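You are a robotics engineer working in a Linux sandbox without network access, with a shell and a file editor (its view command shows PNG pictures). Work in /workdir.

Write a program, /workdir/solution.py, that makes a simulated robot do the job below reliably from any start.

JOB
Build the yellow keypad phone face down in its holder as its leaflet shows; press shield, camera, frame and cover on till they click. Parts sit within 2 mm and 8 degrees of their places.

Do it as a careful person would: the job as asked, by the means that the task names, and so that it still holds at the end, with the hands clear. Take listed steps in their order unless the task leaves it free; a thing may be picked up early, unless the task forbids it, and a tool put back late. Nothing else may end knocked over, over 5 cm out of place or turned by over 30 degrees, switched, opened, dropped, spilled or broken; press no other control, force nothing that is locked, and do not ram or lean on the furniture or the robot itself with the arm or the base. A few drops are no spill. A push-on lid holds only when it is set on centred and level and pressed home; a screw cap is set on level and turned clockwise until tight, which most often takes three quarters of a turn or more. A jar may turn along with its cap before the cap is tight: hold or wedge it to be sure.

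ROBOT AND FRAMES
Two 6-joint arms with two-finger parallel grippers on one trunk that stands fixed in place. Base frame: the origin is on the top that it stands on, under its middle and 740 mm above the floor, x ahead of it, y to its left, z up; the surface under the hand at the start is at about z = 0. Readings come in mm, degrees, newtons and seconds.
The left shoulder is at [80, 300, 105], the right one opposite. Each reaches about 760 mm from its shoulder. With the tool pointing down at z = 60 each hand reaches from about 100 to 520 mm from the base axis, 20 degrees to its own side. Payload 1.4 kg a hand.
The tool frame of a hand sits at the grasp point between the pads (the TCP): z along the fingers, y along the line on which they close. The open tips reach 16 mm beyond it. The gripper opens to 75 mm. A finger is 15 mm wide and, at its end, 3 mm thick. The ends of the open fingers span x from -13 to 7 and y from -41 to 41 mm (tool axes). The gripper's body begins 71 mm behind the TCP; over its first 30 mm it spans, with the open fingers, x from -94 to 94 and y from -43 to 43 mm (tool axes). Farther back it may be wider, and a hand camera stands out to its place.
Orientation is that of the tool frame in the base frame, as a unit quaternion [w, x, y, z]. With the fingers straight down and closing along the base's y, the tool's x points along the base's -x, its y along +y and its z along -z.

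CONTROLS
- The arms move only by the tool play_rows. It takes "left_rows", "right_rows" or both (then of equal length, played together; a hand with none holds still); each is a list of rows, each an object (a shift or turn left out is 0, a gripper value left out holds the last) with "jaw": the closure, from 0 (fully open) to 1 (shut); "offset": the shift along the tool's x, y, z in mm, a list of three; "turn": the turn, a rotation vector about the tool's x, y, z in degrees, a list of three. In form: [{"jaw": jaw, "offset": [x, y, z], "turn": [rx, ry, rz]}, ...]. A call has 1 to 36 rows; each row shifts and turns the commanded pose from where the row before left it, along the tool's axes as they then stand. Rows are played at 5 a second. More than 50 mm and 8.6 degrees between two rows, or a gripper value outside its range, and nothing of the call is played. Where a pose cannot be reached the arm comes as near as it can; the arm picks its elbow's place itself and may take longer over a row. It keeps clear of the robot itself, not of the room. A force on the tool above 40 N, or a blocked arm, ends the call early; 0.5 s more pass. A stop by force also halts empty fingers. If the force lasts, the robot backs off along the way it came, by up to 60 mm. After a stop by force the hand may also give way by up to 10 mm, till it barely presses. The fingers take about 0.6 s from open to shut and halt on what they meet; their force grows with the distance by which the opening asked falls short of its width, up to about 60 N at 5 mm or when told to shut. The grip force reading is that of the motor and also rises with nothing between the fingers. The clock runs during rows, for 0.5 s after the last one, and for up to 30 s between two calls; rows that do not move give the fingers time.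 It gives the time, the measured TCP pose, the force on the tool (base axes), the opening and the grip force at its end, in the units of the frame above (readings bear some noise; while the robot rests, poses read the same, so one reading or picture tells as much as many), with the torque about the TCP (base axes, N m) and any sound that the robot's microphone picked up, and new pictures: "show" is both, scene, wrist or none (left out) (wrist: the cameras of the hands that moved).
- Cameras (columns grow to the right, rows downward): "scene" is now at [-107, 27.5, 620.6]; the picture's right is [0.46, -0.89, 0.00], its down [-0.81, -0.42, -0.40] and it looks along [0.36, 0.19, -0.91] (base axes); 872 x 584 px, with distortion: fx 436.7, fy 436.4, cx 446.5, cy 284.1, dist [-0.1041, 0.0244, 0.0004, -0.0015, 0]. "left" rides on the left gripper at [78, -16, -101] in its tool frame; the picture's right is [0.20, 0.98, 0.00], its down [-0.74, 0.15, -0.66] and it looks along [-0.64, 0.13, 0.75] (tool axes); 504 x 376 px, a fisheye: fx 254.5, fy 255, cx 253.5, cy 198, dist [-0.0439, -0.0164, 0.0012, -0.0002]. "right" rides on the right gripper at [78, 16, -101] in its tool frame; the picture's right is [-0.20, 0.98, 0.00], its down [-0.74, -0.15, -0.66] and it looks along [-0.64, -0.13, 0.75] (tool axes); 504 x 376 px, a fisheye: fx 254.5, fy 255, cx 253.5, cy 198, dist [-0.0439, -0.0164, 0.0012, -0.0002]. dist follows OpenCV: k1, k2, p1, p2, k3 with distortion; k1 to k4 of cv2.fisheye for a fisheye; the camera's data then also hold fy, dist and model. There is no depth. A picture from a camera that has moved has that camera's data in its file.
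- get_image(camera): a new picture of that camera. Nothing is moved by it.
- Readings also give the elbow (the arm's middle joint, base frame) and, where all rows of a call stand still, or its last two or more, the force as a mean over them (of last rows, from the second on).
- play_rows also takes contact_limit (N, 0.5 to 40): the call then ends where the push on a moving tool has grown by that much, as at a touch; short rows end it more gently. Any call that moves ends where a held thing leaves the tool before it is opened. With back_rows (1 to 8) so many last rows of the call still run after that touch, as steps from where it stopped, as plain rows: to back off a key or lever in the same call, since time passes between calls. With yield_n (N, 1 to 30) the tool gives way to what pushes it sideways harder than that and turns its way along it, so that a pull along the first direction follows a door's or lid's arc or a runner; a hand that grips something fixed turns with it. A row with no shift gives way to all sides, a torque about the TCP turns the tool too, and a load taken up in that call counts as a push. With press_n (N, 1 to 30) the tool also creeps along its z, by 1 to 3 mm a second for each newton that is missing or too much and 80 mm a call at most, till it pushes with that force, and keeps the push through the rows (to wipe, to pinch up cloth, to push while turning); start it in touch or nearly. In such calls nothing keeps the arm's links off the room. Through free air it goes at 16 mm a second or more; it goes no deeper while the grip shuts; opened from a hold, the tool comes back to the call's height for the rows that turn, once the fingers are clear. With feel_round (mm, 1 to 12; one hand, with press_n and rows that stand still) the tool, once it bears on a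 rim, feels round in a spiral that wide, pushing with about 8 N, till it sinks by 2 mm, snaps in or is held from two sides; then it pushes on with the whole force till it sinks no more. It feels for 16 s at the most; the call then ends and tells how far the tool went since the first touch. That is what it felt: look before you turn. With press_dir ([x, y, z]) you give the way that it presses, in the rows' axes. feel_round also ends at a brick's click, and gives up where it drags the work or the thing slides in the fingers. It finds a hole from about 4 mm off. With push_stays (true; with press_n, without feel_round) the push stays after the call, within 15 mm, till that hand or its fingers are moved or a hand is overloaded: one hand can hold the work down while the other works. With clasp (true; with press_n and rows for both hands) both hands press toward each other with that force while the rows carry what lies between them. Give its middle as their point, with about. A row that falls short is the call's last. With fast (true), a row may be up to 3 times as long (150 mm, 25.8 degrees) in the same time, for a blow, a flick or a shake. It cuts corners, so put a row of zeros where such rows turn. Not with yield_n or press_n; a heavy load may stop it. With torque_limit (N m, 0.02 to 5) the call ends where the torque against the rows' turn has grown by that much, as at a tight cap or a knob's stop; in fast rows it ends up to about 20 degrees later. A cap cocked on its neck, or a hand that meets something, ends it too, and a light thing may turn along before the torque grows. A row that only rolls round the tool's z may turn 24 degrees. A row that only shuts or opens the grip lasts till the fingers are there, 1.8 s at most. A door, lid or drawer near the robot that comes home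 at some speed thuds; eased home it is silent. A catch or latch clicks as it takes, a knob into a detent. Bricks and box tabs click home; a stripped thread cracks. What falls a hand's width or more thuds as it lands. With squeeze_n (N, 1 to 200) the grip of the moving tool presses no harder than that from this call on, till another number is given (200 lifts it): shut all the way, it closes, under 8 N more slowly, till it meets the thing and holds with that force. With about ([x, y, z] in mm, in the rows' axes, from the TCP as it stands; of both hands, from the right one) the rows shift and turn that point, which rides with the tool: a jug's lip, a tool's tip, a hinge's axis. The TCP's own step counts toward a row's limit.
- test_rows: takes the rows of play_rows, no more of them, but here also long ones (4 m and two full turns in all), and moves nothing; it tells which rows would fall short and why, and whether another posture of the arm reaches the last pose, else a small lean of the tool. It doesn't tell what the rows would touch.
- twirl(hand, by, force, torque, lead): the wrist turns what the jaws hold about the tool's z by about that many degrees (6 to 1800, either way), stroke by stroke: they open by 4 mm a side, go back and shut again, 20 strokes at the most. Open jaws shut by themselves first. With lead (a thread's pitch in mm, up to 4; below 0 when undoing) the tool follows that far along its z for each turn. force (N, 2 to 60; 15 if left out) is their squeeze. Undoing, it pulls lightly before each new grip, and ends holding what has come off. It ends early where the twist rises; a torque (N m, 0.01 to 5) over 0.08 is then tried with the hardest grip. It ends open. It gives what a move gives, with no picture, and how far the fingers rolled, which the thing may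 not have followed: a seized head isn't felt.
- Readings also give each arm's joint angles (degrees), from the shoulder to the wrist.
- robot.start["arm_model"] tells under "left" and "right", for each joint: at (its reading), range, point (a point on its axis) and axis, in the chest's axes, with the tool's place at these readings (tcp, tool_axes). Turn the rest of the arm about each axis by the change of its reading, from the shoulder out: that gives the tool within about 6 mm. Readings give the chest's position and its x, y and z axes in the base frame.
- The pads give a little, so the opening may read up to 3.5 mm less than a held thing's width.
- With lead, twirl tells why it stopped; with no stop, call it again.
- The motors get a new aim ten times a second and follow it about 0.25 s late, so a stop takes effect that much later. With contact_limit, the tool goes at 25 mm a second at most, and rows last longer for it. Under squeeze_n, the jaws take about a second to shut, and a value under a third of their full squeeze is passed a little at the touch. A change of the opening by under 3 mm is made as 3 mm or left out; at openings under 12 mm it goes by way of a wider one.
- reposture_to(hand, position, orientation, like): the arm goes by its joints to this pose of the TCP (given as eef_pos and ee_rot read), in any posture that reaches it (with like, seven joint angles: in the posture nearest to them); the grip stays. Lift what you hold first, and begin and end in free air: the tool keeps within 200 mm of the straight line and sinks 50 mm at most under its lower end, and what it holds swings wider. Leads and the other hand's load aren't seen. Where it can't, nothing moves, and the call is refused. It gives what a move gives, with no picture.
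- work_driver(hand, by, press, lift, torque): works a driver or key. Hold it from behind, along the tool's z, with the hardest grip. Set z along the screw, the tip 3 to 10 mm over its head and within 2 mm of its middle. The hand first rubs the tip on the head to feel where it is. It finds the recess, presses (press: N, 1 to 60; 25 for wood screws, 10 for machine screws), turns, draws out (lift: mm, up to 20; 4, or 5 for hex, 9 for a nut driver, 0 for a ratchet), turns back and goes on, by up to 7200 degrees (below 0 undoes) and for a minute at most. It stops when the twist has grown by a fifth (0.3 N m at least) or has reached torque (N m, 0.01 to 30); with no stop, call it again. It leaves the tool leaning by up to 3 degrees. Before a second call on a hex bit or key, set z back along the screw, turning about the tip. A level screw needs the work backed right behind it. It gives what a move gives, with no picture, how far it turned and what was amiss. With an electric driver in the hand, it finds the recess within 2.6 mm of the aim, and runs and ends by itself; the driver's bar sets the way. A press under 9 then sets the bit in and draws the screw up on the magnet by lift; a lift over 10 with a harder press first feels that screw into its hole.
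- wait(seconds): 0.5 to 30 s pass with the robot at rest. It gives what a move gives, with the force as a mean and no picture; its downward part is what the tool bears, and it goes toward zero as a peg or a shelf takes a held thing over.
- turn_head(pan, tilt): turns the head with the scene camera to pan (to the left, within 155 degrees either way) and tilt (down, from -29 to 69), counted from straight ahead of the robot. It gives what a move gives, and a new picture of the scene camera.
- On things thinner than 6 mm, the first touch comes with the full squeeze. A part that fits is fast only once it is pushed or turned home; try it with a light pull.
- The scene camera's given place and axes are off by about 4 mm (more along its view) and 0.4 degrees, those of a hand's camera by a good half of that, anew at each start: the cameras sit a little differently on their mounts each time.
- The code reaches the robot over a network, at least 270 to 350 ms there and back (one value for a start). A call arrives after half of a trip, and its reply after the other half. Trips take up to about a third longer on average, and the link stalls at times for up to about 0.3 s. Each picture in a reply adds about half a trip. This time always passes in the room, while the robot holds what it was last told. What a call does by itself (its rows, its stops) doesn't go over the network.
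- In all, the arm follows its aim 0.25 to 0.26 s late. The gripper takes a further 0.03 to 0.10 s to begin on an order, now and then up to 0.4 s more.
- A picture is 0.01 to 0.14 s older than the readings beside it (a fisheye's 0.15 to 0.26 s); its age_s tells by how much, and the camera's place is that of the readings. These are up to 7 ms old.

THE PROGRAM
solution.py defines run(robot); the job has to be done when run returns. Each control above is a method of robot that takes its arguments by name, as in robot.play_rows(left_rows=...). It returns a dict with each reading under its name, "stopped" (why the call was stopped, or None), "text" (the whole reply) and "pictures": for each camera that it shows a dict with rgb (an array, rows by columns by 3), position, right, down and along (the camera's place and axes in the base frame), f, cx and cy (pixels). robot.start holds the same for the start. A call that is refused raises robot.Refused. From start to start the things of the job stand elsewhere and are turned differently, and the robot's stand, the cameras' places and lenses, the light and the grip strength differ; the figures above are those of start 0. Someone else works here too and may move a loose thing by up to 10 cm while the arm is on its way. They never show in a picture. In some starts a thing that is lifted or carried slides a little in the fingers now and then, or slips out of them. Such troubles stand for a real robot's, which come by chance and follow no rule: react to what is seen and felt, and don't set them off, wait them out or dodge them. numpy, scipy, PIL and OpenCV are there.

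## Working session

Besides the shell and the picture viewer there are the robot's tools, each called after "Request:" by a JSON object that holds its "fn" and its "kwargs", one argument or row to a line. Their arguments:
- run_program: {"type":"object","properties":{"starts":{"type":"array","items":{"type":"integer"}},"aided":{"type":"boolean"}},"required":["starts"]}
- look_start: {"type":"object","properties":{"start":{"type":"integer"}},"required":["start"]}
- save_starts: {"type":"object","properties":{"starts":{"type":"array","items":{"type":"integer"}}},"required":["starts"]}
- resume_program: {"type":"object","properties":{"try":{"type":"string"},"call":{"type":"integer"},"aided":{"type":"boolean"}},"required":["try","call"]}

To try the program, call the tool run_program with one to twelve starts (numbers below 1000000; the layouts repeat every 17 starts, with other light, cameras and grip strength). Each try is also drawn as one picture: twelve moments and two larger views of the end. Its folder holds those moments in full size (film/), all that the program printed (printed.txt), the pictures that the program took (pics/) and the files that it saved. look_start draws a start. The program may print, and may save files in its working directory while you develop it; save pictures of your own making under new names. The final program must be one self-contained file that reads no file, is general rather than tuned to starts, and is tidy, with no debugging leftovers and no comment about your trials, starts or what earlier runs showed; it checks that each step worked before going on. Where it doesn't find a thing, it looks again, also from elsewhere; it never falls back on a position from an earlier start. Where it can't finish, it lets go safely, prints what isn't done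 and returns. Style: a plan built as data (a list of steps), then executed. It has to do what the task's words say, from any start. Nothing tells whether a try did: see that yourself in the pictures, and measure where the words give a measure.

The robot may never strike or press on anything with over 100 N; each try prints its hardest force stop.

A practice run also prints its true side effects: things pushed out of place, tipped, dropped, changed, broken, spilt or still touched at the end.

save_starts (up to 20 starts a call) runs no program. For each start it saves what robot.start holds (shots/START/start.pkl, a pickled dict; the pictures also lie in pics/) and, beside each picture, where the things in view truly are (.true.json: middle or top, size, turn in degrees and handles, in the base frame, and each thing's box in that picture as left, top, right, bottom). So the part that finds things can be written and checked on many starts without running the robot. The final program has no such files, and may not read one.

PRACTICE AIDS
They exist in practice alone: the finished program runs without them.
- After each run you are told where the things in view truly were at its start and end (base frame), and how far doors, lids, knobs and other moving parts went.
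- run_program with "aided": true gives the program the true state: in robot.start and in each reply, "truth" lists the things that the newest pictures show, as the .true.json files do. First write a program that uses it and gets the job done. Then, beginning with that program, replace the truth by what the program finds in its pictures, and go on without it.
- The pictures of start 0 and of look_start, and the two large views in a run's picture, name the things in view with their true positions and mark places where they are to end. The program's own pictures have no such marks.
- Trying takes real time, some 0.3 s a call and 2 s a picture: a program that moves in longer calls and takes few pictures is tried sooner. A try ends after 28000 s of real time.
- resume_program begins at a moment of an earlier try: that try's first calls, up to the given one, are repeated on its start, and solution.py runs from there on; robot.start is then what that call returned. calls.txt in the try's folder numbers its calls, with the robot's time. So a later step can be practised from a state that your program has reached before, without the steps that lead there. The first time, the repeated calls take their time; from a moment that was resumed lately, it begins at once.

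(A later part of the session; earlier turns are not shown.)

```bash
cd /workdir/dev; ./mk.sh x_dev.py; cat src/0_head.py src/e_things.py src/j_find.py
```

```text
"""Builds the yellow keypad phone face down in its holder, in the order of its leaflet.

Drawn models of the parts are aligned with the cameras' pictures. A Kalman filter holds the poses of all
things together with the errors of the arms' readings, so each look also calibrates the arm that took it.
Lengths are in mm, angles in degrees and forces in N.
"""
import contextlib
import copy
import functools
import itertools
from collections import Counter, deque
from dataclasses import dataclass, replace

import cv2
import numpy as np
from scipy.spatial.transform import Rotation
# ---------------------------------------------------------------- the things of the job
# Each thing's frame has its origin under its middle, x across the phone and y toward the phone's top.
# A colour is red, green and blue of the top and, if given, how bright the sides are beside it.


def shell_look():
    base, yellow, floor, ridge = (172, 135, 35, 0.85), (202, 160, 42, 0.73), 1.8, 3.8
    inner = box(0, 0, 53.5, 131.3, 0, floor, base, 6.4)
    look = ring(inner, box(0, -31.8, 41.2, 43.1, 0, floor, base, 0.01))
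    look += ring(box(0, 0, 55.9, 134, 0.5, 4.4, yellow, 7.5), inner) + box(0, -64.6, 16.3, 1.3, floor, 5.1, yellow)
    look += box(0, 21.8, 35.7, 44.5, floor, floor, (24, 23, 19)) + box(0, 55.9, 9.3, 1.8, floor, floor, (113, 77, 9))
    for side in (-1, 1):
        for y in (57.3, -60.3):
            look += disc(18.1 * side, y, 4.4, floor, 5.8, yellow)
            if side * y > 0:
                look += disc(18.1 * side, y, 2.8, 6, 8.6, (157, 137, 82))
        for y in (36.2, -42.0):
            look += box(25.5 * side, y, 0.9, 9.9, floor, 5.9, yellow)
    for y, width, length, leg in ((55.8, 16, 8, 2.5), (21.1, 42, 52, 6.0), (-31.8, 45, 47, 6.1)):
        look += guides(0, y, width + 1.3, length + 1.1, leg, leg, 0.7, floor, ridge, yellow)
    return look


def board_look():
    gold, black, top, leg = (215, 190, 85), (17, 28, 19), 1.5, 2.5
    look = box(0, 0, 48.0, 125, 0.6, top, (55, 108, 66, 0.8)) + box(7.0, 33.2, 11.8, 9.6, top, 2.5, (44, 50, 40))
    for x, y, width, length in ((-16.0, 53.0, 8, 8), (0, 53.1, 9, 9), (-16.1, 33.1, 7, 15), (1.9, -52.0, 22, 15), (7.0, 33.1, 26, 18)):
        look += guides(x, y, width + 0.8, length + 0.9, leg, leg, 1.1, top, 2.9, black) + box(x, y, 4.2, 4.3, top, top, gold)
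    look += guides(0, -9.9, 26.4, 15.9, 4.3, 3.9, 1.4, top, 2.8, (169, 198, 156))
    for x in (-7.1, 0):
        for row in (-1, 0, 1):
            look += box(x, -9.9 + 3.0 * row, 2.2, 1.6, top, top, gold)
    for x, y in ((18.0, 56.8), (-18.1, -60.3)):
        look += disc(x, y, 4.3, top, top, gold) + disc(x, y, 3.5, top, top, (121, 126, 87))
    return look


def frame_look():
    grey, deck, rim, top = (74, 76, 74, 0.8), (61, 63, 59, 0.55), 4.9, 9.1
    look = ring(box(0, 0, 56.4, 134, 0.7, rim, grey, 7.9), box(0, -8.9, 50.0, 60.4, 0, rim, grey, 0.01))
    look += box(0, 18.0, 50, 7.8, 4, 5.3, deck) + box(0, -35.2, 50, 7.3, 4, 5.2, deck)
    for edge, way in ((21.4, 1), (-38.3, -1)):
        (outline, *rest), = box(0, 0, 51.7, 129.7, rim, top, grey, 5.6)
        cut = outline[:, 1] * way < 0
        outline[cut] = np.c_[np.sign(outline[cut, 0]) * outline[:, 0].max(), np.full(cut.sum(), edge)]
        look.append((outline, *rest))
    look += guides(0, -8.7, 38.9, 57.5, 7.7, 8.3, 1.1, 5, 7.8, deck)
    for column in (-1, 0, 1):
        look += box(9.6 + 3.5 * column, 21.2, 1.6, 1.0, 5.6, 8.6, (224, 198, 84))
    for column in range(-2, 3):
        look += box(1.9 + 4.0 * column, -51.7, 0.6, 10.1, top, top, (31, 33, 31))
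    return look + disc(-16.2, 53.9, 6.3, top, top, (220, 220, 175)) + disc(0, 53.9, 7.9, top, top, (69, 69, 65))


def cover_look():
    top = 7.3
    look = box(0, 0, 56.0, 134, 0.6, top, (203, 160, 41, 0.78), 8.0)
    for column in range(-2, 3):
        look += box(2.0 + 4.0 * column, -51.8, 0.4, 9.9, top, top, (24, 18, 8))
    return look + disc(-16.1, 53.6, 6.1, top, top, (210, 208, 175)) + disc(0, 53.6, 7.8, top, top, (22, 22, 19))


def keypad_look():
    rubber, dark, top = (211, 208, 198, 0.5), (30, 30, 26), 5.8
    look = box(0, 0, 45.1, 46.9, 2.2, top, rubber) + disc(0, 15.8, 11.7, top, top, dark) + disc(0, 15.7, 6.3, top, top, rubber)
    for column, row in itertools.product((-1, 0, 1), range(4)):
        look += disc(12.6 * column, 5.7 - 7.5 * row, 3.9, top, top, dark)
    return look


def display_look():
    top = 4.1
    return (box(0, 0, 41.9, 51.9, 1.8, top, (159, 157, 152, 0.6))
            + box(0, -17.5, 21.8, 17.4, top, top, (195, 105, 35)) + box(0, -10.9, 15.9, 3.5, top, top, (150, 108, 36)))


def shield_look():
    top = 4.5
    look = box(0, 0, 25.8, 17.7, 3.7, top, (162, 162, 158, 1.2))
    for column, row in itertools.product(range(-2, 3), range(-1, 2)):
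        look += disc(4.0 * column, 4.0 * row, 1.0, top, top, (19, 16, 8))
    return look


def battery_look():
    ink, top = (172, 207, 166), 5.5
    look = box(0, 0, 37.7, 55.8, 1.2, top, (60, 128, 76, 0.55)) + box(0, 25.8, 38, 4.7, top, top, (26, 26, 21))
    for column in (-1, 0, 1):
        look += box(9.5 + 3.6 * column, 27.0, 2.5, 3.5, top, top, (205, 180, 78))
    return look + box(0, 2.2, 16.4, 2.7, top, top, ink) + box(0, -1.8, 29.3, 2.7, top, top, ink)


def sim_look():
    outline, top = np.array([(25, 15), (-25, 15), (-25, -15), (19.3, -15), (25, -9.4)]) / 2, 1.4
    return [(outline, 0, top, (200, 196, 180, 0.83))] + box(-7.7, 0, 7.2, 12.6, top, top, (92, 51, 103))


def earpiece_look():
    top = 4.2
    return box(0, 0, 15.8, 7.7, 0.8, top, (70, 94, 148, 0.7)) + box(0, 0, 9.0, 5.4, top, top + 0.4, (195, 195, 184))


def camera_look():
    top = 4.3
    return box(0, 0, 8.7, 8.8, 0.5, top, (44, 41, 36, 0.9)) + disc(0, 0, 4.5, top, top + 0.3, (44, 50, 76))


def motor_look():
    top = 5.25
    return box(0, 0, 6.4, 14.5, 0.9, top, (150, 60, 46, 0.75)) + box(0, 0, 4.1, 8.7, top, top + 0.4, (185, 181, 167))


def lamp_look():
    top = 4.4
    return box(0, 0, 7.8, 7.8, 0.5, top, (179, 175, 155, 0.8)) + disc(0, 0, 5.1, top, top + 0.3, (189, 166, 60, 1))


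def speaker_look():
    top, ring_top = 4.5, 5.4
    return (box(0, 0, 21.3, 14.4, 1.0, top, (50, 46, 40, 0.8)) + disc(0, 0, 12.4, top, ring_top, (176, 145, 68))
            + disc(0, 0, 6.9, ring_top, ring_top, (77, 72, 58)))


def holder_look():
    steel, bright = (184, 186, 186, 0.26), (193, 193, 193, 0.46)
    outline = 0, 0, 68.1, 146.3
    look = box(*outline, 0, 22, (47, 61, 76, 1)) + box(*outline, 22, 22, steel) + box(0, 71.3, 17.2, 4.7, 22, 22, (130, 48, 42))
    look += guides(0, 0, 59.3, 136.7, 21.2, 20.9, 2.6, 22, 26.2, bright)
    for side in (-1, 1):
        look += box(0, 85.2 * side, 23.2, 21.2, 0, 3.6, steel) + disc(0, 86.1 * side, 8.3, 2, 5.8, bright)
    return look


def housing_rack_look():
    look = box(0, 0, 340, 159.5, 0.3, 6, (172, 153, 120, 0.62))
    for side in (-1, 1):
        look += box(0, 44.0 * side, 330.4, 5.9, 6, 13, (195, 175, 138, 0.6))
    return look


def small_rack_look():
    look = box(0, 0, 135.5, 270, 1.0, 6, (172, 153, 120, 0.59))
    for part in PARTS.values():
        if part.rack == SMALL:
            look += box(*part.slot, part.size[0] * 4 / 5, part.size[1] * 4 / 5, 6, RACK_TOP, (154, 138, 109, 0.6))
    return look


def standing_look(look, length, thickness, height):
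    """The look of a part that stands on a long side, with its top facing -y."""
    (body, _, _, colour), *marks = moved(look, 0, 0, 0, 90 * (np.ptp(look[0][0][:, 0]) < length - 2))
    prisms = box(0, 0, np.ptp(body[:, 0]), thickness + 0.4, 0, np.ptp(body[:, 1]), (*colour[:3], 0.9))
    for outline, _, _, colour in marks:
        (x, z), (width, span) = outline.mean(0) + (0, height / 2), np.ptp(outline, axis=0) * (1 if len(outline) == 4 else 0.9)
        prisms += panel(x, -thickness / 2 - 0.2, width, z - span / 2, z + span / 2, (*colour[:3], 0.9))
    return prisms


def overturned_look(look):
    """The look of a part that lies upside down."""
    outline, low, high, colour = look[0]
    return [(outline, min(low, 0.8), high, colour)]


@dataclass
class Part:
    size: tuple             # width, length and height of what the fingers take hold of
    look: list
    tips: tuple             # least and greatest height of the finger ends over its underside when it is held
    grips: str = "x"        # the axes along which the fingers may close to put it in its seat, best first
    rack: str = None        # the rack that has a slot for it
    slot: tuple = None
    host: str = None        # what it goes into
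    seat: tuple = None
    depth: float = 1.6      # how far the guides of the seat stand up round it
    play: float = 0.5       # how far it can shift in its seat
    room: float = 75.0      # the most that the fingers may open round it in its seat
    proud: float = 0.0      # how high it sits until it has clicked
    same: int = 360         # the least turn after which it is the same again
    squeeze: float = 20.0
    spots: tuple = ()       # where to press it home


RACK_TOP = 13.0
BIG, SMALL = "housing rack", "small rack"
PARTS = {
    "shell": Part((56, 134, 4.8), shell_look(), (0.5, 2.8), "x", BIG, (129.2, 0.3), "holder", (0, 0, 22), 2.5, play=1.0),
    "earpiece": Part((16, 8, 3.7), earpiece_look(), (0.8, 2.2), "x", SMALL, (42.1, -111.8), "shell", (0, 55.9, 1.6), room=23, same=180),
    "keypad": Part((45, 47, 5.3), keypad_look(), (1.8, 3.6), "y", SMALL, (-35.2, -90.1), "shell", (0, -31.9, 0.2), room=56),
    "display": Part((42, 52, 3.6), display_look(), (0.0, 1.9), "x", SMALL, (-35.2, -7.9), "shell", (0, 21.1, 1.6), room=45.5),
    "board": Part((48, 125, 1.3), board_look(), (-1.5, -0.2), "x", BIG, (43, 0.3), "shell", (0, -0.1, 6.15), 2.5),
    "camera": Part((9, 9, 3.6), camera_look(), (0.8, 2.1), "x", SMALL, (42.1, -36.8), "board", (0, 53.2, 1.1), room=15, proud=1.1, same=90,
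                   spots=((0, 0, 3.9),)),
    "shield": Part((26, 18, 3.6), shield_look(), (0.0, 1.8), "yx", SMALL, (42.1, -76), "board", (7, 33.2, 1.2), proud=1.2, same=180,
                   spots=((0, 0, 3.6),)),
    "motor": Part((7, 15, 4.2), motor_look(), (0.8, 2.4), "xy", SMALL, (42.1, 38.5), "board", (-16, 33.1, 1.1), same=180),
    "lamp": Part((8, 8, 3.5), lamp_look(), (0.6, 1.9), "x", SMALL, (42.1, 0.3), "board", (-16, 53.2, 1.1), room=15, same=90),
    "sim": Part((25, 15, 0.8), sim_look(), (-2.0, -0.6), "yx", SMALL, (42.1, 116.6), "board", (0, -10, 1.1), squeeze=12),
    "speaker": Part((22, 15, 4), speaker_look(), (0.3, 2.2), "yx", SMALL, (42.1, 78.6), "board", (2, -52, 1.1), same=180),
    "frame": Part((56, 134, 5), frame_look(), (0.5, 2.8), "x", BIG, (-43.4, 0.2), "shell", (0, -0.1, 4.3), 2.0, proud=1.0,
                  spots=((0, 26, 8.9), (0, -44, 8.9))),
    "battery": Part((38, 56, 4.9), battery_look(), (0.3, 2.8), "x", SMALL, (-35.2, 78.6), "frame", (0, -9, 4.9), 3.3),
    "cover": Part((56, 134, 7), cover_look(), (1.0, 4.0), "x", BIG, (-129.4, 0.2), "frame", (0, 0, 5.0), 3.0, proud=1.2,
                  spots=((0, 0, 7), (0, 40, 7), (0, -40, 7))),
}
SIDE, OVER = " on its side", " upside down"
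for small in ("earpiece", "camera", "shield", "motor", "lamp", "speaker"):
    level = PARTS[small]
    standing = max(level.size[:2]), level.size[2], min(level.size[:2])
    long_axes = "".join(axis for axis, size in zip("xy", level.size) if size == standing[0])
    PARTS[small + SIDE] = Part(standing, standing_look(level.look, *standing), standing[2] / 2 + np.array([-1.5, 0.5]))
    PARTS[small + OVER] = Part(level.size, overturned_look(level.look), level.tips, long_axes, same=level.same)
LOOKS = {name: part.look for name, part in PARTS.items()}
LOOKS.update({"holder": holder_look(), BIG: housing_rack_look(), SMALL: small_rack_look()})
FIXTURES = ("holder", BIG, SMALL)
RACK_HALVES = {BIG: [(85, 0, 0), (-85, 0, 0)], SMALL: [(0, -65, 0), (0, 65, 0)]}

# A finger's cross-sections: height over its end, near and far edge, inner and outer face.
FINGER_SECTIONS = np.array([(1.8, -6.4, 4.6, 0, 2.6), (4.8, -6.3, 7.5, 0, 3.35), (9.8, -6.2, 12.2, 0.1, 4.3),
                            (17.8, -6.2, 19.6, 0.3, 5.6), (29.8, -6.4, 30, 0.9, 7.8), (43.8, -6.4, 41.5, 1.7, 13.7),
                            (57.8, -6, 52, 2.7, 21), (73.8, -6, 52, 2.7, 27)])
PALM = np.array([(x, y, z) for x in (10, 45) for y in (-52, 52) for z in (70, 125)], float)


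def finger_section(height, width, side):
    """The corners of one finger's cross-section, in the hand's frame."""
    near, far, inner, outer = (np.interp(height, FINGER_SECTIONS[:, 0], column) for column in FINGER_SECTIONS.T[1:])
    corners = np.array([(near, inner), (far, inner), (far, outer), (near, outer)]) + (0, width / 2)
    return (corners * (1, side))[::side]


def fingers_look(width):
    return [(finger_section(height + 0.5, width, side), height, height + 1, (42, 42, 43, 1))
            for side in (-1, 1) for height in FINGER_SECTIONS[0, 0] + np.arange(50)]
# ---------------------------------------------------------------- finding a part that may lie anywhere

LOW = 48.0                      # height of the finger ends over a part for a close look
SURE, LIKELY = 0.45, 0.25       # how well a picture shows a part, where 1 is perfectly
FAR = 545.0                     # the leaflet stands beyond this
ASKANCE = (75, -75)             # rolls of the wrist for looking behind things
LEANS = [(np.cos(angle), np.sin(angle), 0) for angle in np.radians(np.arange(0, 360, 60))]


@dataclass
class Lead:
    promise: float
    posture: str            # the part's name, with the way that it lies unless that is the right way up
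    place: np.ndarray
    roll: float = 0.0       # of the wrist when it was seen


def postures_of(name):
    return [posture for posture in (name, name + SIDE, name + OVER) if posture in PARTS]


def leans(posture, place):
    return np.radians(tilt_of(place)) * radius_of(posture) > 1.7


def loose_doubt(posture, place):
    """Pictures hardly tell the tilt of a small or plain thing: it is taken to lie level unless it is seen to lean."""
    tilt = 8 if radius_of(posture) > 12 and PARTS[posture].host else 4 if leans(posture, place) else 0.7
    return doubt_of(4, 4, 6, tilt, tilt, 10)


def promise(posture, found):
    """How surely a fit shows a part. On its side or upside down, it shows little but its outline and colour."""
    bare = 0.75 * found.outline * min(1.0, found.seen / 0.6)
    likeness = found.likeness if PARTS[posture].host else max(found.likeness, bare) - 0.08
    return likeness * found.tone * np.clip(found.match / 0.4, 0, 1)


def resting_places(relief, eye, posture, place):
    """A pose, and the one on the same line of sight at which the part lies on top of something else."""
    top, points = carry(place, (0, 0, PARTS[posture].size[2])), underside(posture) / 3
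    for rise in np.arange(40 - place[2, 3], 3, -1):
        nearer = pose((eye - top) * rise / (eye - top)[2]) @ place
        if np.median(relief.gaps(nearer, points)) < 0.5:
            return [place, nearer]
    return [place]


def sightings(world, view, postures, plane, reach, leaning):
    """Leads to where a view shows a part on or over a level plane, within reach of its origin; the best first."""
    backdrops = {fixture: (Shape(assemble(world, fixture)), inv(view.place) @ world.pose(fixture)) for fixture in FIXTURES}
    pixel, relief, leads = np.linalg.norm((view.place - plane)[:3, 3]) / view.focal[0], Relief(world), []
    for posture in postures:
        shape, radius = Shape(LOOKS[posture]), radius_of(posture)
        cell = max(0.8 * pixel, radius / 16)
        yaws = np.arange(0, PARTS[posture].same, min(30, np.degrees(2.5 * cell / radius)))
        places = [place for _, thing in search(view, shape, inv(view.place) @ plane, reach, yaws, cell, count=3)
                  for place in resting_places(relief, view.place[:3, 3], posture, view.place @ thing)]
        propped = []
        for axis in LEANS if leaning and not posture.endswith(SIDE) else []:
            half = np.abs(np.cross(axis, (0, 0, 1))) @ PARTS[posture].size / 2
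            rise = min(0.45 * half, 14)
            lean = pose(rotation=turn(axis, np.degrees(np.arcsin(rise / half))))
            propped += search(view, shape, inv(view.place) @ raised(plane, rise), reach, yaws, cell, count=2, lean=lean)
        for place in places + [view.place @ thing for _, thing in sorted(propped, key=lambda pair: -pair[0])[:4]]:
            backdrop = backdrops.get(fixture_at(world, place, radius + 5))
            thing, doubt = inv(view.place) @ place, loose_doubt(posture, place)
            rough = fit(view, shape, thing, doubt, 1.5 * cell, backdrop=backdrop, rounds=6)
            fine = fit(view, shape, thing, doubt, max(0.7 * pixel, radius / 50), rough.place, backdrop=backdrop, rounds=6)
            leads.append(Lead(promise(posture, fine) - 0.04 * leans(posture, place), posture, view.place @ fine.place))
    return sorted(leads, key=lambda lead: -lead.promise)


def triangulate(world, views, lead):
    """A lead as several views bear it out, worked out on a map of its own."""
    sketch, posture = Map(), lead.posture
    for name in LOOKS:
        if name in world.places:
            sketch.put(name, world.parents[name], world.places[name], np.zeros((6, 6)))
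    parent = fixture_at(world, lead.place, radius_of(posture) + 5)
    sketch.put(posture, parent, inv(world.pose(parent)) @ lead.place, np.eye(6))
    for _ in range(2):
        sketch.reserve(posture, loose_doubt(posture, lead.place))
        promises = []
        for view in views:
            sketch.put(view.camera, None, view.place, doubt_of(0.3, 0.3, 0.3, 0.08, 0.08, 0.08))
            found = observe(sketch, view, posture, None, least=0.25)
            promises.append(promise(posture, found) * found.taken)
    place = sketch.pose(posture)
    return Lead(np.sort(promises)[-2:].mean() - oddness(Relief(world), posture, place), posture, place)


def oddness(relief, posture, place):
    """What speaks against a pose: that the part would be sunk in something, afloat, or leaning on nothing."""
    points = underside(posture, 1.5)
    gaps, upper = relief.gaps(place, points), points @ place[2, :3] > 0
    propped = 0.04 + 0.08 * (gaps[upper].min() > 2) if leans(posture, place) else 0
    return propped + np.interp(-np.median(gaps), (2, 5), (0, 0.4)) + np.interp(gaps.min(), (3, 8), (0, 0.1))


def weigh_up(world, views, name, lead):
    """The lead that several views bear out best, of those near a given one."""
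    bottom = max(carry(lead.place, underside(lead.posture))[:, 2].min(), 0)
    near = sightings(world, views[0], postures_of(name), flat(*lead.place[:2, 3], bottom), 14 + radius_of(name) / 4, True)
    kinds = {(other.posture, leans(other.posture, other.place)): other for other in reversed(near)}
    rivals = near[:3] + [other for other in kinds.values() if other.promise > near[0].promise - 0.2]
    leads = [triangulate(world, views, one) for one in {id(one): one for one in [lead] + rivals}.values()]
    return max(leads, key=lambda one: one.promise)


def right_way(views, name, lead):
    """A lead, turned over if the marks of the part's top are not on the face where it has them."""
    if name + OVER not in PARTS:
        return lead
    standing = lead.posture == name + SIDE
    other = lead.posture if standing else name if lead.posture == name + OVER else name + OVER
    shapes = Shape(LOOKS[lead.posture]), Shape(moved(LOOKS[other], 0, 0, 0, 180 * standing))
    votes = np.array([preference(view, shapes, inv(view.place) @ lead.place) for view in views])
    say('  way', lead.posture, votes[:, 0].sum() / votes[:, 1].sum(), votes[:, 0] / (votes[:, 1] + 1e-6), votes[:, 1])
    if votes[:, 0].sum() > 0:
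        return lead
    return Lead(lead.promise, other, lead.place @ flat(0, 0, 0, 180 * standing))


def settle(world, name):
    """Takes in that a part rests on what is under it, and that it lies level unless it is propped up."""
    relief, place, points = Relief(world, name), world.pose(name), underside(name, 1.5)
    level = not leans(name, place)
    place, tilt = (flat(*place[:3, 3], yaw_of(place)), 0.3) if level else (place, 99)
    gaps = relief.gaps(place, points)
    gaps = gaps[np.abs(gaps) < 3.5]
    rest = raised(place, -np.percentile(gaps, 25 if level else 0)) if len(gaps) else place
    world.measure(None, name, rest, (99, 99, (0.3 if level else 1.0) if len(gaps) else 99, tilt, tilt, 99))


class Finder:
    """Searches the table with the hands' cameras for parts that are not on the map."""

    def __init__(self, bench):
        self.bench, self.world = bench, bench.world
        self.leads, self.hints, self.round = {name: [] for name in PARTS if PARTS[name].host}, {}, None

    def lose(self, posture, close_by=False):
        """Takes a part off the map, with all that lies in it, and keeps in mind where it was."""
        for child in self.world.children(posture):
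            self.lose(child)
        name = next(name for name in self.leads if posture in postures_of(name))
        place = self.world.pose(posture)
        self.hints[name], self.leads[name] = place[:2, 3], [Lead(1.0, posture, place)] * close_by
        self.world.forget(posture)

    def posture(self, name):
        return next((posture for posture in postures_of(name) if posture in self.world.places), None)

    def find(self, name):
        """Makes sure that a part is on the map, and returns the name under which it is there."""
        if not self.posture(name) and not any(self.tour(name, *tour) for tour in self.tours(name)):
            raise Stuck(f"the {name} is nowhere to be seen")
        return self.posture(name)

    def raster(self, xs, ys):
        middle = self.world.pose("holder")[1, 3]
        return [(x, middle + y) for column, y in enumerate(ys) for x in xs[::-1 if column % 2 else 1]]

    def usual_round(self):
        """The places about the holder, going on from the one that was looked at last."""
        self.round = self.round or deque(self.raster((160, 310, 460), (30, -120, -270, 180)))
        for _ in range(len(self.round)):
            self.round.rotate(-1)
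            yield self.round[-1]

    def tours(self, name):
        """Places to look at, and rolls of the wrist: where the part was last, round that, and then all over the table."""
        if name in self.hints:
            hint = self.hints.pop(name)
            yield [hint], [0]
            yield [hint + offset for offset in ((-60, -60), (60, -60), (60, 60), (-60, 60))], [0]
            yield [hint], ASKANCE
        yield self.usual_round(), [0]
        yield [carry(self.world.pose(rack), spot)[:2] for rack, spots in RACK_HALVES.items() for spot in spots], ASKANCE
        yield self.raster((150, 240, 380, 460), (-45, -195, -320, 105, 255, 405)), [0]
        yield self.usual_round(), ASKANCE

    def tour(self, name, spots, rolls):
        if self.follow(name, SURE):
            return True
        for x, y in spots:
            for roll in rolls:
                self.scout(name, np.array((np.clip(x, 150, 460), y, 0)), roll)
                if self.follow(name, SURE):
                    return True
        return self.follow(name, LIKELY)

    def scout(self, wanted, spot, roll):
        """Looks at a place from high up, and notes leads to all parts that are missing."""
        try:
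            view = self.bench.view(self.bench.hover(spot, HIGH, roll))
        except Trouble:
            return
        holder, planes = self.world.pose("holder"), [(flat(*spot[:2], 2), 110)]
        if np.abs(holder[:2, 3] - spot[:2]).max() < 130:
            planes.append((raised(holder, -Relief(self.world).gaps(holder, underside("shell")).mean()), 70))
        for name, leads in self.leads.items():
            for plane, reach in planes if not self.posture(name) else []:
                found = sightings(self.world, view, postures_of(name) if name == wanted else [name], plane, reach, name == wanted)
                leads += [replace(lead, roll=roll) for lead in found if lead.promise > LIKELY and lead.place[0, 3] < FAR]
                say(' scout', np.array(spot), roll, name, [(l.posture[-4:], round(float(l.promise), 2), l.place[:3, 3].round().tolist()) for l in found[:2]])

    def follow(self, name, least):
        """Goes after the best few leads of at least this promise. Tells whether one led to the part."""
        for _ in range(3):
            lead = max(self.leads[name], key=lambda lead: lead.promise, default=None)
            if lead is None or lead.promise < least:
                break
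            self.leads[name] = [other for other in self.leads[name] if np.linalg.norm((other.place - lead.place)[:2, 3]) > 15]
            if self.confirm(name, lead):
                return True
        return False

    def confirm(self, name, lead):
        """Looks at a lead from three sides, high up and then close by, and puts the part on the map if it is there."""
        bench, world, least, roll = self.bench, self.world, LIKELY + 0.05, lead.roll
        for close in (False, True) if lead.promise < 1 else [True]:
            point = lead.place[:3, 3]
            try:
                hand = bench.hover(point, LOW if close else HIGH - point[2], roll)
            except Trouble:
                return False
            views = [bench.view(hand) for _ in bench.circle(hand)]
            lead = weigh_up(world, views, name, lead)
            say(' confirm', lead.posture, lead.promise, step_of(lead.place), tilt_of(lead.place), len(views), true(name))
            if lead.promise < least or not -8 < lead.place[2, 3] < 50:
                return False
            least = LIKELY if lead.promise > SURE + 0.1 else SURE
        lead = right_way(views, name, lead)
        world.put(lead.posture, hand.camera, inv(views[-1].place) @ lead.place, doubt_of(0.7, 0.7, 1.5, 2, 2, 2))
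        world.hand_to(lead.posture, fixture_at(world, lead.place, radius_of(name) + 5))
        settle(world, lead.posture)
        say(' FOUND', lead.posture, world.parents[lead.posture], step_of(world.pose(lead.posture)), true(name))
        return True
```

```bash
cd /workdir/dev; cat src/k_moves.py src/l_parts.py
```

```text
# ---------------------------------------------------------------- planning how to move a part

MOST_ROLL = 125.0
EASY = 30.0         # the cost up to which a move is not worth bettering
HOP = 12.0          # the cost of setting a part down on its way
# Points of the gripper's body and of the fingers' upper edges, in the hand's frame.
BODY = np.array([(x, y, 89.0) for x in (-94, -70, 60, 77, 94) for y in np.linspace(-35, 35, 5)]
                + [(x, y, z) for x, z in ((41.5, 44), (47, 51), (52, 58), (52, 74)) for y in (-30, -20, -10, 10, 20, 30)])


@dataclass
class Berth:
    """A place where a part can be set down: its seat, or somewhere to take hold of it anew."""
    host: str
    place: np.ndarray
    seat: bool = False
    tip: float = 0.0        # by how much the part is tipped over as it is set down
    cost: float = 0.0


@dataclass
class Grasp:
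    hold: np.ndarray        # the hand's pose in the part's frame
    kind: tuple             # the axis along which the fingers close, which way round the hand is, and how it leans
    opening: float
    clearance: float        # how far the hand could go down from there
    final: bool             # whether it will do for seating or tipping the part
    cost: float


@dataclass
class Move:
    name: str
    hand: Hand
    grasp: Grasp
    berth: Berth
    cost: float = 0.0


def hold_for(part, axis, yaw, pitch, shift, tips):
    """The hand's pose in a part's frame, with the pads' touching patch at `shift` from the middle of its sides."""
    lean = np.radians(abs(pitch))
    patch = min(5.5, 0.5 * min(part.size[2] - tips, 3.0) / max(np.tan(lean), 1e-3))
    middle = flat(0, 0, tips + patch * np.sin(lean), yaw - 90 * axis) @ hand_pose((shift, 0, 0), 0, pitch)
    return middle @ pose((6.4 - patch if pitch >= 0 else patch - 4.6, 0, 0))


def landing(name, hold, tip):
    """How a held part leans as it is set down on a rack: tipped on purpose, or else so far that the hand need not lean."""
    pitch = np.degrees(np.arcsin(hold[2, 0]))
    if tip:
        lean = turn("x" if name.endswith(SIDE) else hold[:3, 1], -tip)
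    else:
        lean = turn(hold[:3, 1], pitch - np.clip(pitch, -5, 30))
    return pose((0, 0, -(underside(name) @ lean[2]).min() - min(0.0, lean[2, 2]) * PARTS[name].size[2]), lean)


@functools.cache
def finger_sweep(width, opening):
    """Points of the space through which the fingers shut from an opening to a width, in the hand's frame."""
    points = []
    for height in (0, 1.5, 3, 5, 8, 12, 18, 26, 36):
        (near, _), _, (far, outer), _ = finger_section(height, opening, 1)
        x, y = np.meshgrid(*(np.linspace(a, b, 2 + int((b - a) / 2)) for a, b in ((near, far), (width / 2 + 1, outer))))
        points += [np.c_[x.ravel(), side * y.ravel(), np.full(x.size, height)] for side in (-1, 1)]
    return np.vstack(points)


class Planner:
    """Chooses the hand, the grasp and the place to go to for a part that is on the map."""

    def __init__(self, bench, name, misses=None, without=None):
        self.bench, self.world, self.name, self.part, self.misses = bench, bench.world, name, PARTS[name], misses or Counter()
        self.relief = Relief(bench.world, name, without)
        corners = np.vstack([carry(self.world.pose(fixture), np.pad(LOOKS[fixture][0][0], ((0, 0), (0, 1)))) for fixture in FIXTURES])
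        self.span = corners[:, 1].min(), corners[:, 1].max()

    def plan(self, final=True):
        """A move straight to a goal if that is easy, or else to a place from which it is; None if there is none."""
        source = self.world.pose(self.name)
        direct = self.best(source, self.goals(self.spaces())) if final else None
        if direct and direct.cost < EASY * (1 if self.part.host else 3):
            return direct
        return min(filter(None, (direct, self.best(source, self.stages()))), key=lambda move: move.cost, default=None)

    def clearing(self, move):
        """A move that takes away a neighbour which makes this move hard or rules it out, or None."""
        here = self.world.pose(self.name)[:3, 3]
        for name in PARTS:
            if name != self.name and self.world.parents.get(name, "holder") in (None, BIG, SMALL):
                if np.linalg.norm(self.world.pose(name)[:3, 3] - here) < radius_of(name) + radius_of(self.name) + 12:
                    freed, planner = Planner(self.bench, self.name, self.misses, name).plan(), Planner(self.bench, name)
                    if freed and (move is None or freed.cost < move.cost - 25):
                        berths = [berth for berth in planner.stages() if np.linalg.norm(self.place_of(berth)[:3, 3] - here) > 45]
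                        return planner.best(self.world.pose(name), berths)
        return None

    def goals(self, spaces):
        """The part's seats; or, if it is not the right way up, free places where it is tipped one face further."""
        part = self.part
        if part.host:
            return [Berth(part.host, flat(*part.seat, spin), True) for spin in range(0, 360, part.same)]
        balance = np.degrees(np.arctan2(min(part.size[:2]), part.size[2]))
        tips = [45] if self.name.endswith(SIDE) else [tip for tip in range(95, 60, -5) if tip > balance + 5]
        return [Berth(space.host, space.place, tip=tip, cost=1.5 * (tips[0] - tip)) for space in spaces for tip in tips]

    def spaces(self):
        """Free places on the racks."""
        part, small, berths = self.part, radius_of(self.name) < 35, []
        for other in filter(lambda other: other.rack, PARTS.values()):
            spare = min(np.subtract(other.size, part.size)[:2])
            if other.rack == BIG or small and (other is part or spare > (10 if part.tips[0] >= 0 else -4)):
                spot = (*other.slot, 6 if small and other.rack == BIG else RACK_TOP)
                berths += [Berth(other.rack, flat(*spot, yaw)) for yaw in range(0, 360, 45 if small and other.size[0] > 30 else 180)]
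        return [berth for berth in berths if self.relief.gaps(self.place_of(berth), underside(self.name, -3)).min() > -1.5]

    def stages(self):
        """Free places on the racks, each with the cost of going on from there to a goal."""
        berths = self.spaces()
        for berth in berths:
            onward = self.best(self.place_of(berth), self.goals([berth]), easy=True)
            berth.cost = HOP + (onward.cost if onward else 200)
        return berths

    def place_of(self, berth):
        return self.world.pose(berth.host) @ berth.place

    def grasps(self, source, easy):
        """The grasps whose fingers keep clear of everything round a part that lies in this pose."""
        part, deeper = self.part, 0.0 if easy else 0.5 * min(sum(self.misses.values()), 2) * (self.part.tips[1] < 0)
        tips, pitches = np.mean(part.tips) - deeper, range(0, 26, 5) if easy and part.host else range(-45, 61, 5)
        for axis in range(2 if part.size[1] < OPEN - 8 else 1):
            width, scale = part.size[axis], max(1.0, part.size[1 - axis] / 20)
            sweeps = [(width + margin, finger_sweep(width, width + margin)) for margin in (12, 6, 3.5)]
            rank = part.grips.find("xy"[axis])
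            for yaw, pitch, shift in itertools.product((90, 270), pitches, (0,) if easy else (0, 2, -2, 4, -4)):
                hold = hold_for(part, axis, yaw, pitch, shift * scale, tips)
                for tight, (opening, sweep) in enumerate(sweeps):
                    clearance = self.relief.gaps(source @ hold, sweep).min()
                    lift = max(0.0, 0.3 - clearance)
                    if tips + lift < max(part.size[2] - 0.7, 0.45):
                        plain = abs(shift * scale) <= 2 and tips + lift < part.tips[1] + 0.3 and abs(pitch) <= 35
                        kind = axis, yaw, int(pitch / 25)
                        cost = (abs(pitch) + 3 * (pitch < 0) + 8 * max(rank, 0) + 3 * abs(shift) + 6 * tight + 10 * lift
                                + 20 * self.misses[kind] * (not easy))
                        yield Grasp(raised(hold, lift), kind, opening, clearance + lift, rank >= 0 and (plain or not part.host), cost)
                    if lift == 0:
                        break

    def awkwardness(self, hand, place):
        """What a pose of the hand costs: for the wrist's roll, the arm's reach, and the gripper low over unknown ground."""
        roll = abs(wrap(yaw_of(place) - hand.bearing(place[:3, 3])))
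        if roll > MOST_ROLL or self.relief.gaps(place, BODY).min() < 3:
            return np.inf
        x, y, z = carry(place, [(-90, 0, 100), (90, 0, 95), (52, 0, 58)]).T
        outside = np.max([0 * y, self.span[0] - y, y - self.span[1], (x - FAR + 35) * (z < 60)], axis=0)
        risk = (outside[:2] * np.interp(z[:2], (60, 100), (0.7, 0.25))).max() + min(outside[2], 50) * np.interp(z[2], (10, 45), (1.5, 0))
        return 0.02 * roll + 0.01 * hand.distance(place[:3, 3]) + hand.stretch(place) + risk

    def best(self, source, berths, easy=False):
        """The cheapest move from a pose to one of some berths. With `easy`, only the plainest grasps are tried."""
        targets, options = [self.place_of(berth) for berth in berths], []
        seat, tips = any(berth.seat for berth in berths), {berth.tip for berth in berths}
        for grasp in self.grasps(source, easy):
            holds = {tip: grasp.hold if seat else landing(self.name, grasp.hold, tip) @ grasp.hold for tip in tips}
            holds = {tip: hold for tip, hold in holds.items() if hold[2, 2] > 0.5 and (grasp.final or not (seat or tip))}
            for hand in self.bench.hands if holds else []:
                cost = grasp.cost + self.awkwardness(hand, source @ grasp.hold)
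                options += [(cost + berth.cost, grasp, hand, berth, target @ holds[berth.tip])
                            for berth, target in zip(berths, targets) if berth.tip in holds and cost < np.inf]
        best, reaches = None, {}
        for cost, grasp, hand, berth, end in sorted(options, key=lambda option: option[0]):
            if best and cost >= best.cost:
                break
            key, width = (id(grasp), hand), self.part.size[grasp.kind[0]]
            cost += self.awkwardness(hand, end) if reaches.get(key, True) else np.inf
            if cost < (best.cost if best else np.inf):
                reaches[key] = key in reaches or self.bench.reaches(hand, source @ grasp.hold)
                room = seat or self.relief.gaps(end, finger_sweep(width, width + 8)).min() > -1.0
                if reaches[key] and room and self.bench.reaches(hand, end):
                    best = Move(self.name, hand, grasp, berth, cost)
        return best
# ---------------------------------------------------------------- handling parts


def nearest_seat(world, name):
    part = PARTS[name]
    return flat(*part.seat, np.round(yaw_of(world.pose(name, part.host)) / part.same) * part.same)


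def lie_of(world, name):
    """How a part lies in the frame of its seat."""
    return inv(nearest_seat(world, name)) @ world.pose(name, PARTS[name].host)


def pick(bench, move):
    """Takes a part by its sides and lifts it."""
    world, hand, name, grasp, part = bench.world, move.hand, move.name, move.grasp, PARTS[move.name]
    axis, planned = grasp.kind[0], world.places[name]
    width, window = part.size[axis], (part.tips[1] - part.tips[0]) / 2

    def goal():
        return world.pose(name) @ grasp.hold

    relief, sweep = Relief(world), finger_sweep(width - 6, grasp.opening + 6)
    hover = 6.5 - min(0.0, *(relief.gaps(goal() @ pose((x, 0, 0)), sweep).min() for x in (-3, 3)))
    bench.travel(hand, goal(), hover + 19, opening=grasp.opening)
    if not bench.look(hand, name, slack=doubt_of(4, 4, 0.3, 0.3, 0.3, 5)):
        raise Gone(f"the {name} is not where it was")
    if np.linalg.norm((world.places[name] - planned)[:2, 3]) > 4:
        raise Trouble(f"the {name} has shifted")
    hand.drive(hand.stance(goal()) + hand.shoulder(hover), look=True)
    for _ in range(4):
        if not bench.look(hand, name):
            raise Gone(f"the {name} is not where it was")
        if hand.trim(goal(), (grasp.opening - width) / 8, 2.0):
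            break
    on_floor = grasp.clearance < 2.5 and world.parents[name] != part.host
    if on_floor:
        hand.sink(hand.place[2, 3] - goal()[2, 3] + grasp.clearance + 1, look=True)
        bench.look(hand, name)
        bench.feel(hand, name, raised(grasp.hold, -grasp.clearance), 2.5)
    if not on_floor or grasp.clearance > window + 0.1 or abs(hand.place[2, 3] - goal()[2, 3] + grasp.clearance) > 1:
        too_high = 0
        for attempt in itertools.count():
            slack = window + 0.08 * max(attempt - 3, 0)
            if hand.trim(goal(), 0.9 + 0.05 * attempt, 1.0 + 0.1 * attempt, (-slack, slack)):
                break
            seen = bench.look(hand, name)
            too_high = too_high + 1 if hand.place[2, 3] > goal()[2, 3] + slack + 0.3 else 0
            blocked = too_high > 3 or attempt and hand.place[2, 3] > goal()[2, 3] + 6
            if not seen or blocked or attempt > 10 or tilt_of(inv(goal()) @ hand.place) > 6:
                raise Missed(f"the fingers do not get round the {name}")
    say('  pick err', err(hand, goal()))
    hand.grip(0, part.squeeze)
    if not width - 3.5 < hand.width < width + 1.5:
        raise Missed(f"the fingers did not close on the {name}")
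    order = [0, 1, 2, 3, 4, 5] if axis else [1, 0, 2, 4, 3, 5]
    world.hand_to(name, hand.side)
    world.loosen(name, doubt_of(*np.array([0.3, 3, 0.2, 3, 0.7, 5])[order]))
    world.measure(hand.side, name, inv(grasp.hold), np.array([99, 0.1, 99, 0.3, 99, 0.3])[order])
    hand.holding = name
    hand.drive(hand.over(hand.angles, 25), [hand.angles + hand.shoulder(8)], look=True)
    if hand.width < width - 3.5:
        raise Missed(f"the {name} did not come up with the fingers")
    bench.look(hand, name)
    say('  in hand', step_of(inv(grasp.hold) @ world.pose(hand.side, name)), hand.width)


def insert(bench, move):
    """Lines the held part up over its seat by sight, sets it down there and lets go."""
    world, hand, name, part, seat = bench.world, move.hand, move.name, PARTS[move.name], move.berth.place

    def goal(rise=0.0):
        return raised(world.pose(part.host) @ seat @ world.pose(hand.side, name), rise)

    for rise in (22, 34):
        bench.travel(hand, goal(), rise)
        if bench.look(hand, part.host, name, slack=SHIFTED):
            break
    else:
        raise Trouble(f"the {name} and the {part.host} are not both to be seen")
    say('  in hand', step_of(inv(move.grasp.hold) @ world.pose(hand.side, name)), hand.width)
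    hand.drive(hand.stance(goal(part.depth)) + hand.shoulder(12), look=True)
    bench.look(hand, part.host, name)
    hand.drive(hand.stance(goal(part.depth)) + hand.shoulder(6), look=True)
    for jitter in ((0, 0), (0, 0), (0.5, 0), (-0.5, 0), None):
        for attempt in range(8):
            bench.look(hand, part.host)
            within = part.play * (0.45 + 0.04 * attempt)
            if hand.trim(pose((*(jitter or (0, 0)), 0)) @ goal(part.depth), within, np.degrees(2 * within / max(part.size[:2]))):
                break
        say('  lined', step_of(inv(seat) @ world.pose(name, part.host)), attempt)
        hand.sink(hand.place[2, 3] - goal()[2, 3], look=True)
        bench.look(hand, part.host, name)
        lie = inv(seat) @ world.pose(name, part.host)
        ray = lie[:3, 3] - (inv(seat) @ world.pose(hand.camera, part.host))[:3, 3]
        offset = lie[:2, 3] + ray[:2] / ray[2] * (np.clip(lie[2, 3], 0, part.depth + part.proud) - lie[2, 3])
        low = lie[2, 3] < 0.7 * part.depth + part.proud or hand.place[2, 3] < (world.pose(part.host) @ seat)[2, 3] + 1.0
        say('  down ', step_of(lie), offset, low, hand.reply[hand.side + '_contact_force'], true(name))
        if jitter is None or low and np.abs(offset).max() < part.play + 0.15:
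            break
        hand.rise(7, look=True)
    release(bench, move, min(max(12.2, part.size[move.grasp.kind[0]] + 4.5), part.room))


def lay_down(bench, move):
    """Sets the held part down on a rack."""
    world, hand, name, berth = bench.world, move.hand, move.name, move.berth

    def goal():
        return world.pose(berth.host) @ berth.place @ landing(name, move.grasp.hold, berth.tip) @ world.pose(hand.side, name)

    bench.travel(hand, goal(), 22)
    bench.look(hand, berth.host, name)
    hand.drive(hand.stance(goal()) + hand.shoulder(8), look=True)
    for _ in range(3):
        bench.look(hand, berth.host)
        if hand.trim(goal(), 0.7, 3):
            break
    hand.sink(hand.place[2, 3] - goal()[2, 3])
    release(bench, move, max(14, PARTS[name].size[move.grasp.kind[0]] + 8))
    world.put(name, berth.host, berth.place, doubt_of(1.5, 1.5, 0.15, 0.3, 0.3, 4))


def release(bench, move, opening):
    """Takes the strain off the hand, lets go of the held part and draws the fingers up clear of it."""
    hand = move.hand
    hand.play([hand.ease()] * 2)
    hand.grip(opening)
    bench.world.hand_to(move.name, move.berth.host)
    hand.holding = None
    hand.rise(16, pace=0.2)


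def misfit(world, name, proud):
    """How far a part is from lying flat in its seat, as a multiple of what pictures may be wrong by."""
    part, lie = PARTS[name], lie_of(world, name)
    top = carry(lie, (0, 0, part.size[2]))
    rise = top[2] - part.size[2] - proud + np.abs(lie[2, :2]) @ np.maximum(np.divide(part.size[:2], 2) - 4, 0)
    return max(rise, 1.25 * (np.abs(top[:2]).max() - part.play)) / (0.48 + 0.012 * radius_of(name) + 0.6 * bool(part.proud))


def pin(world, name, proud=0.0):
    """Takes a part to lie flat in its seat, as near to where it was seen as its play allows."""
    part, lie = PARTS[name], lie_of(world, name)
    x, y = np.clip(carry(lie, (0, 0, part.size[2]))[:2], -part.play, part.play)
    twist = np.degrees(2 * part.play / max(part.size[:2]))
    place = nearest_seat(world, name) @ flat(x, y, proud, np.clip(yaw_of(lie), -twist, twist))
    world.put(name, part.host, place, doubt_of(0.3, 0.3, 0.03, 0.02, 0.02, twist / 2))


def inspect(bench, names, clicked, allowed):
    """Looks at parts in the phone from three sides, and returns those whose misfit is more than allowed."""
    world, proud = bench.world, {name: PARTS[name].proud * (name not in clicked) for name in names}
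    for name in names:
        tilt = np.degrees(1.2 / np.array(PARTS[name].size[1::-1]))
        world.put(name, PARTS[name].host, raised(nearest_seat(world, name), proud[name]), doubt_of(1, 1, 1, *tilt, 2 * tilt.min()))
    world.loosen("shell", doubt_of(0.4, 0.4, 0, 0, 0, 0.3))
    middle = np.mean([world.pose(name)[:3, 3] for name in names], axis=0)
    hand, views, bad = bench.hover(middle, CLEAR - middle[2]), Counter(), []
    for _ in bench.circle(hand):
        views.update(name for name, found in bench.sight(hand, names, SHIFTED).items() if found.taken)
    for name in names:
        say('RESULT', name, step_of(lie_of(world, name)), 'misfit', misfit(world, name, proud[name]), views[name], true(name))
        if views[name] < 2 or misfit(world, name, proud[name]) > allowed:
            bad.append(name)
        else:
            pin(world, name, proud[name])
    return bad


def press(bench, name, spot, clicked):
    """Presses on a spot of a part with the shut fingers, harder and harder, until `clicked()` holds."""
    hand, stand = bench.fingertip(name, spot)
    bench.touch(hand, name, stand)
    for force in (8, 14, 20, 26, 32):
        if not clicked():
            hand.play([hand.leaning(np.array([0, 0, -force]))] * 4, pace=0.3)
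            say('  press', force, err(hand, bench.world.pose(name) @ stand), hand.reply[hand.side + '_contact_force'], sounds(hand.reply))
    hand.play([hand.ease()] * 2, pace=0.3)
    hand.rise(16, pace=0.3)
```

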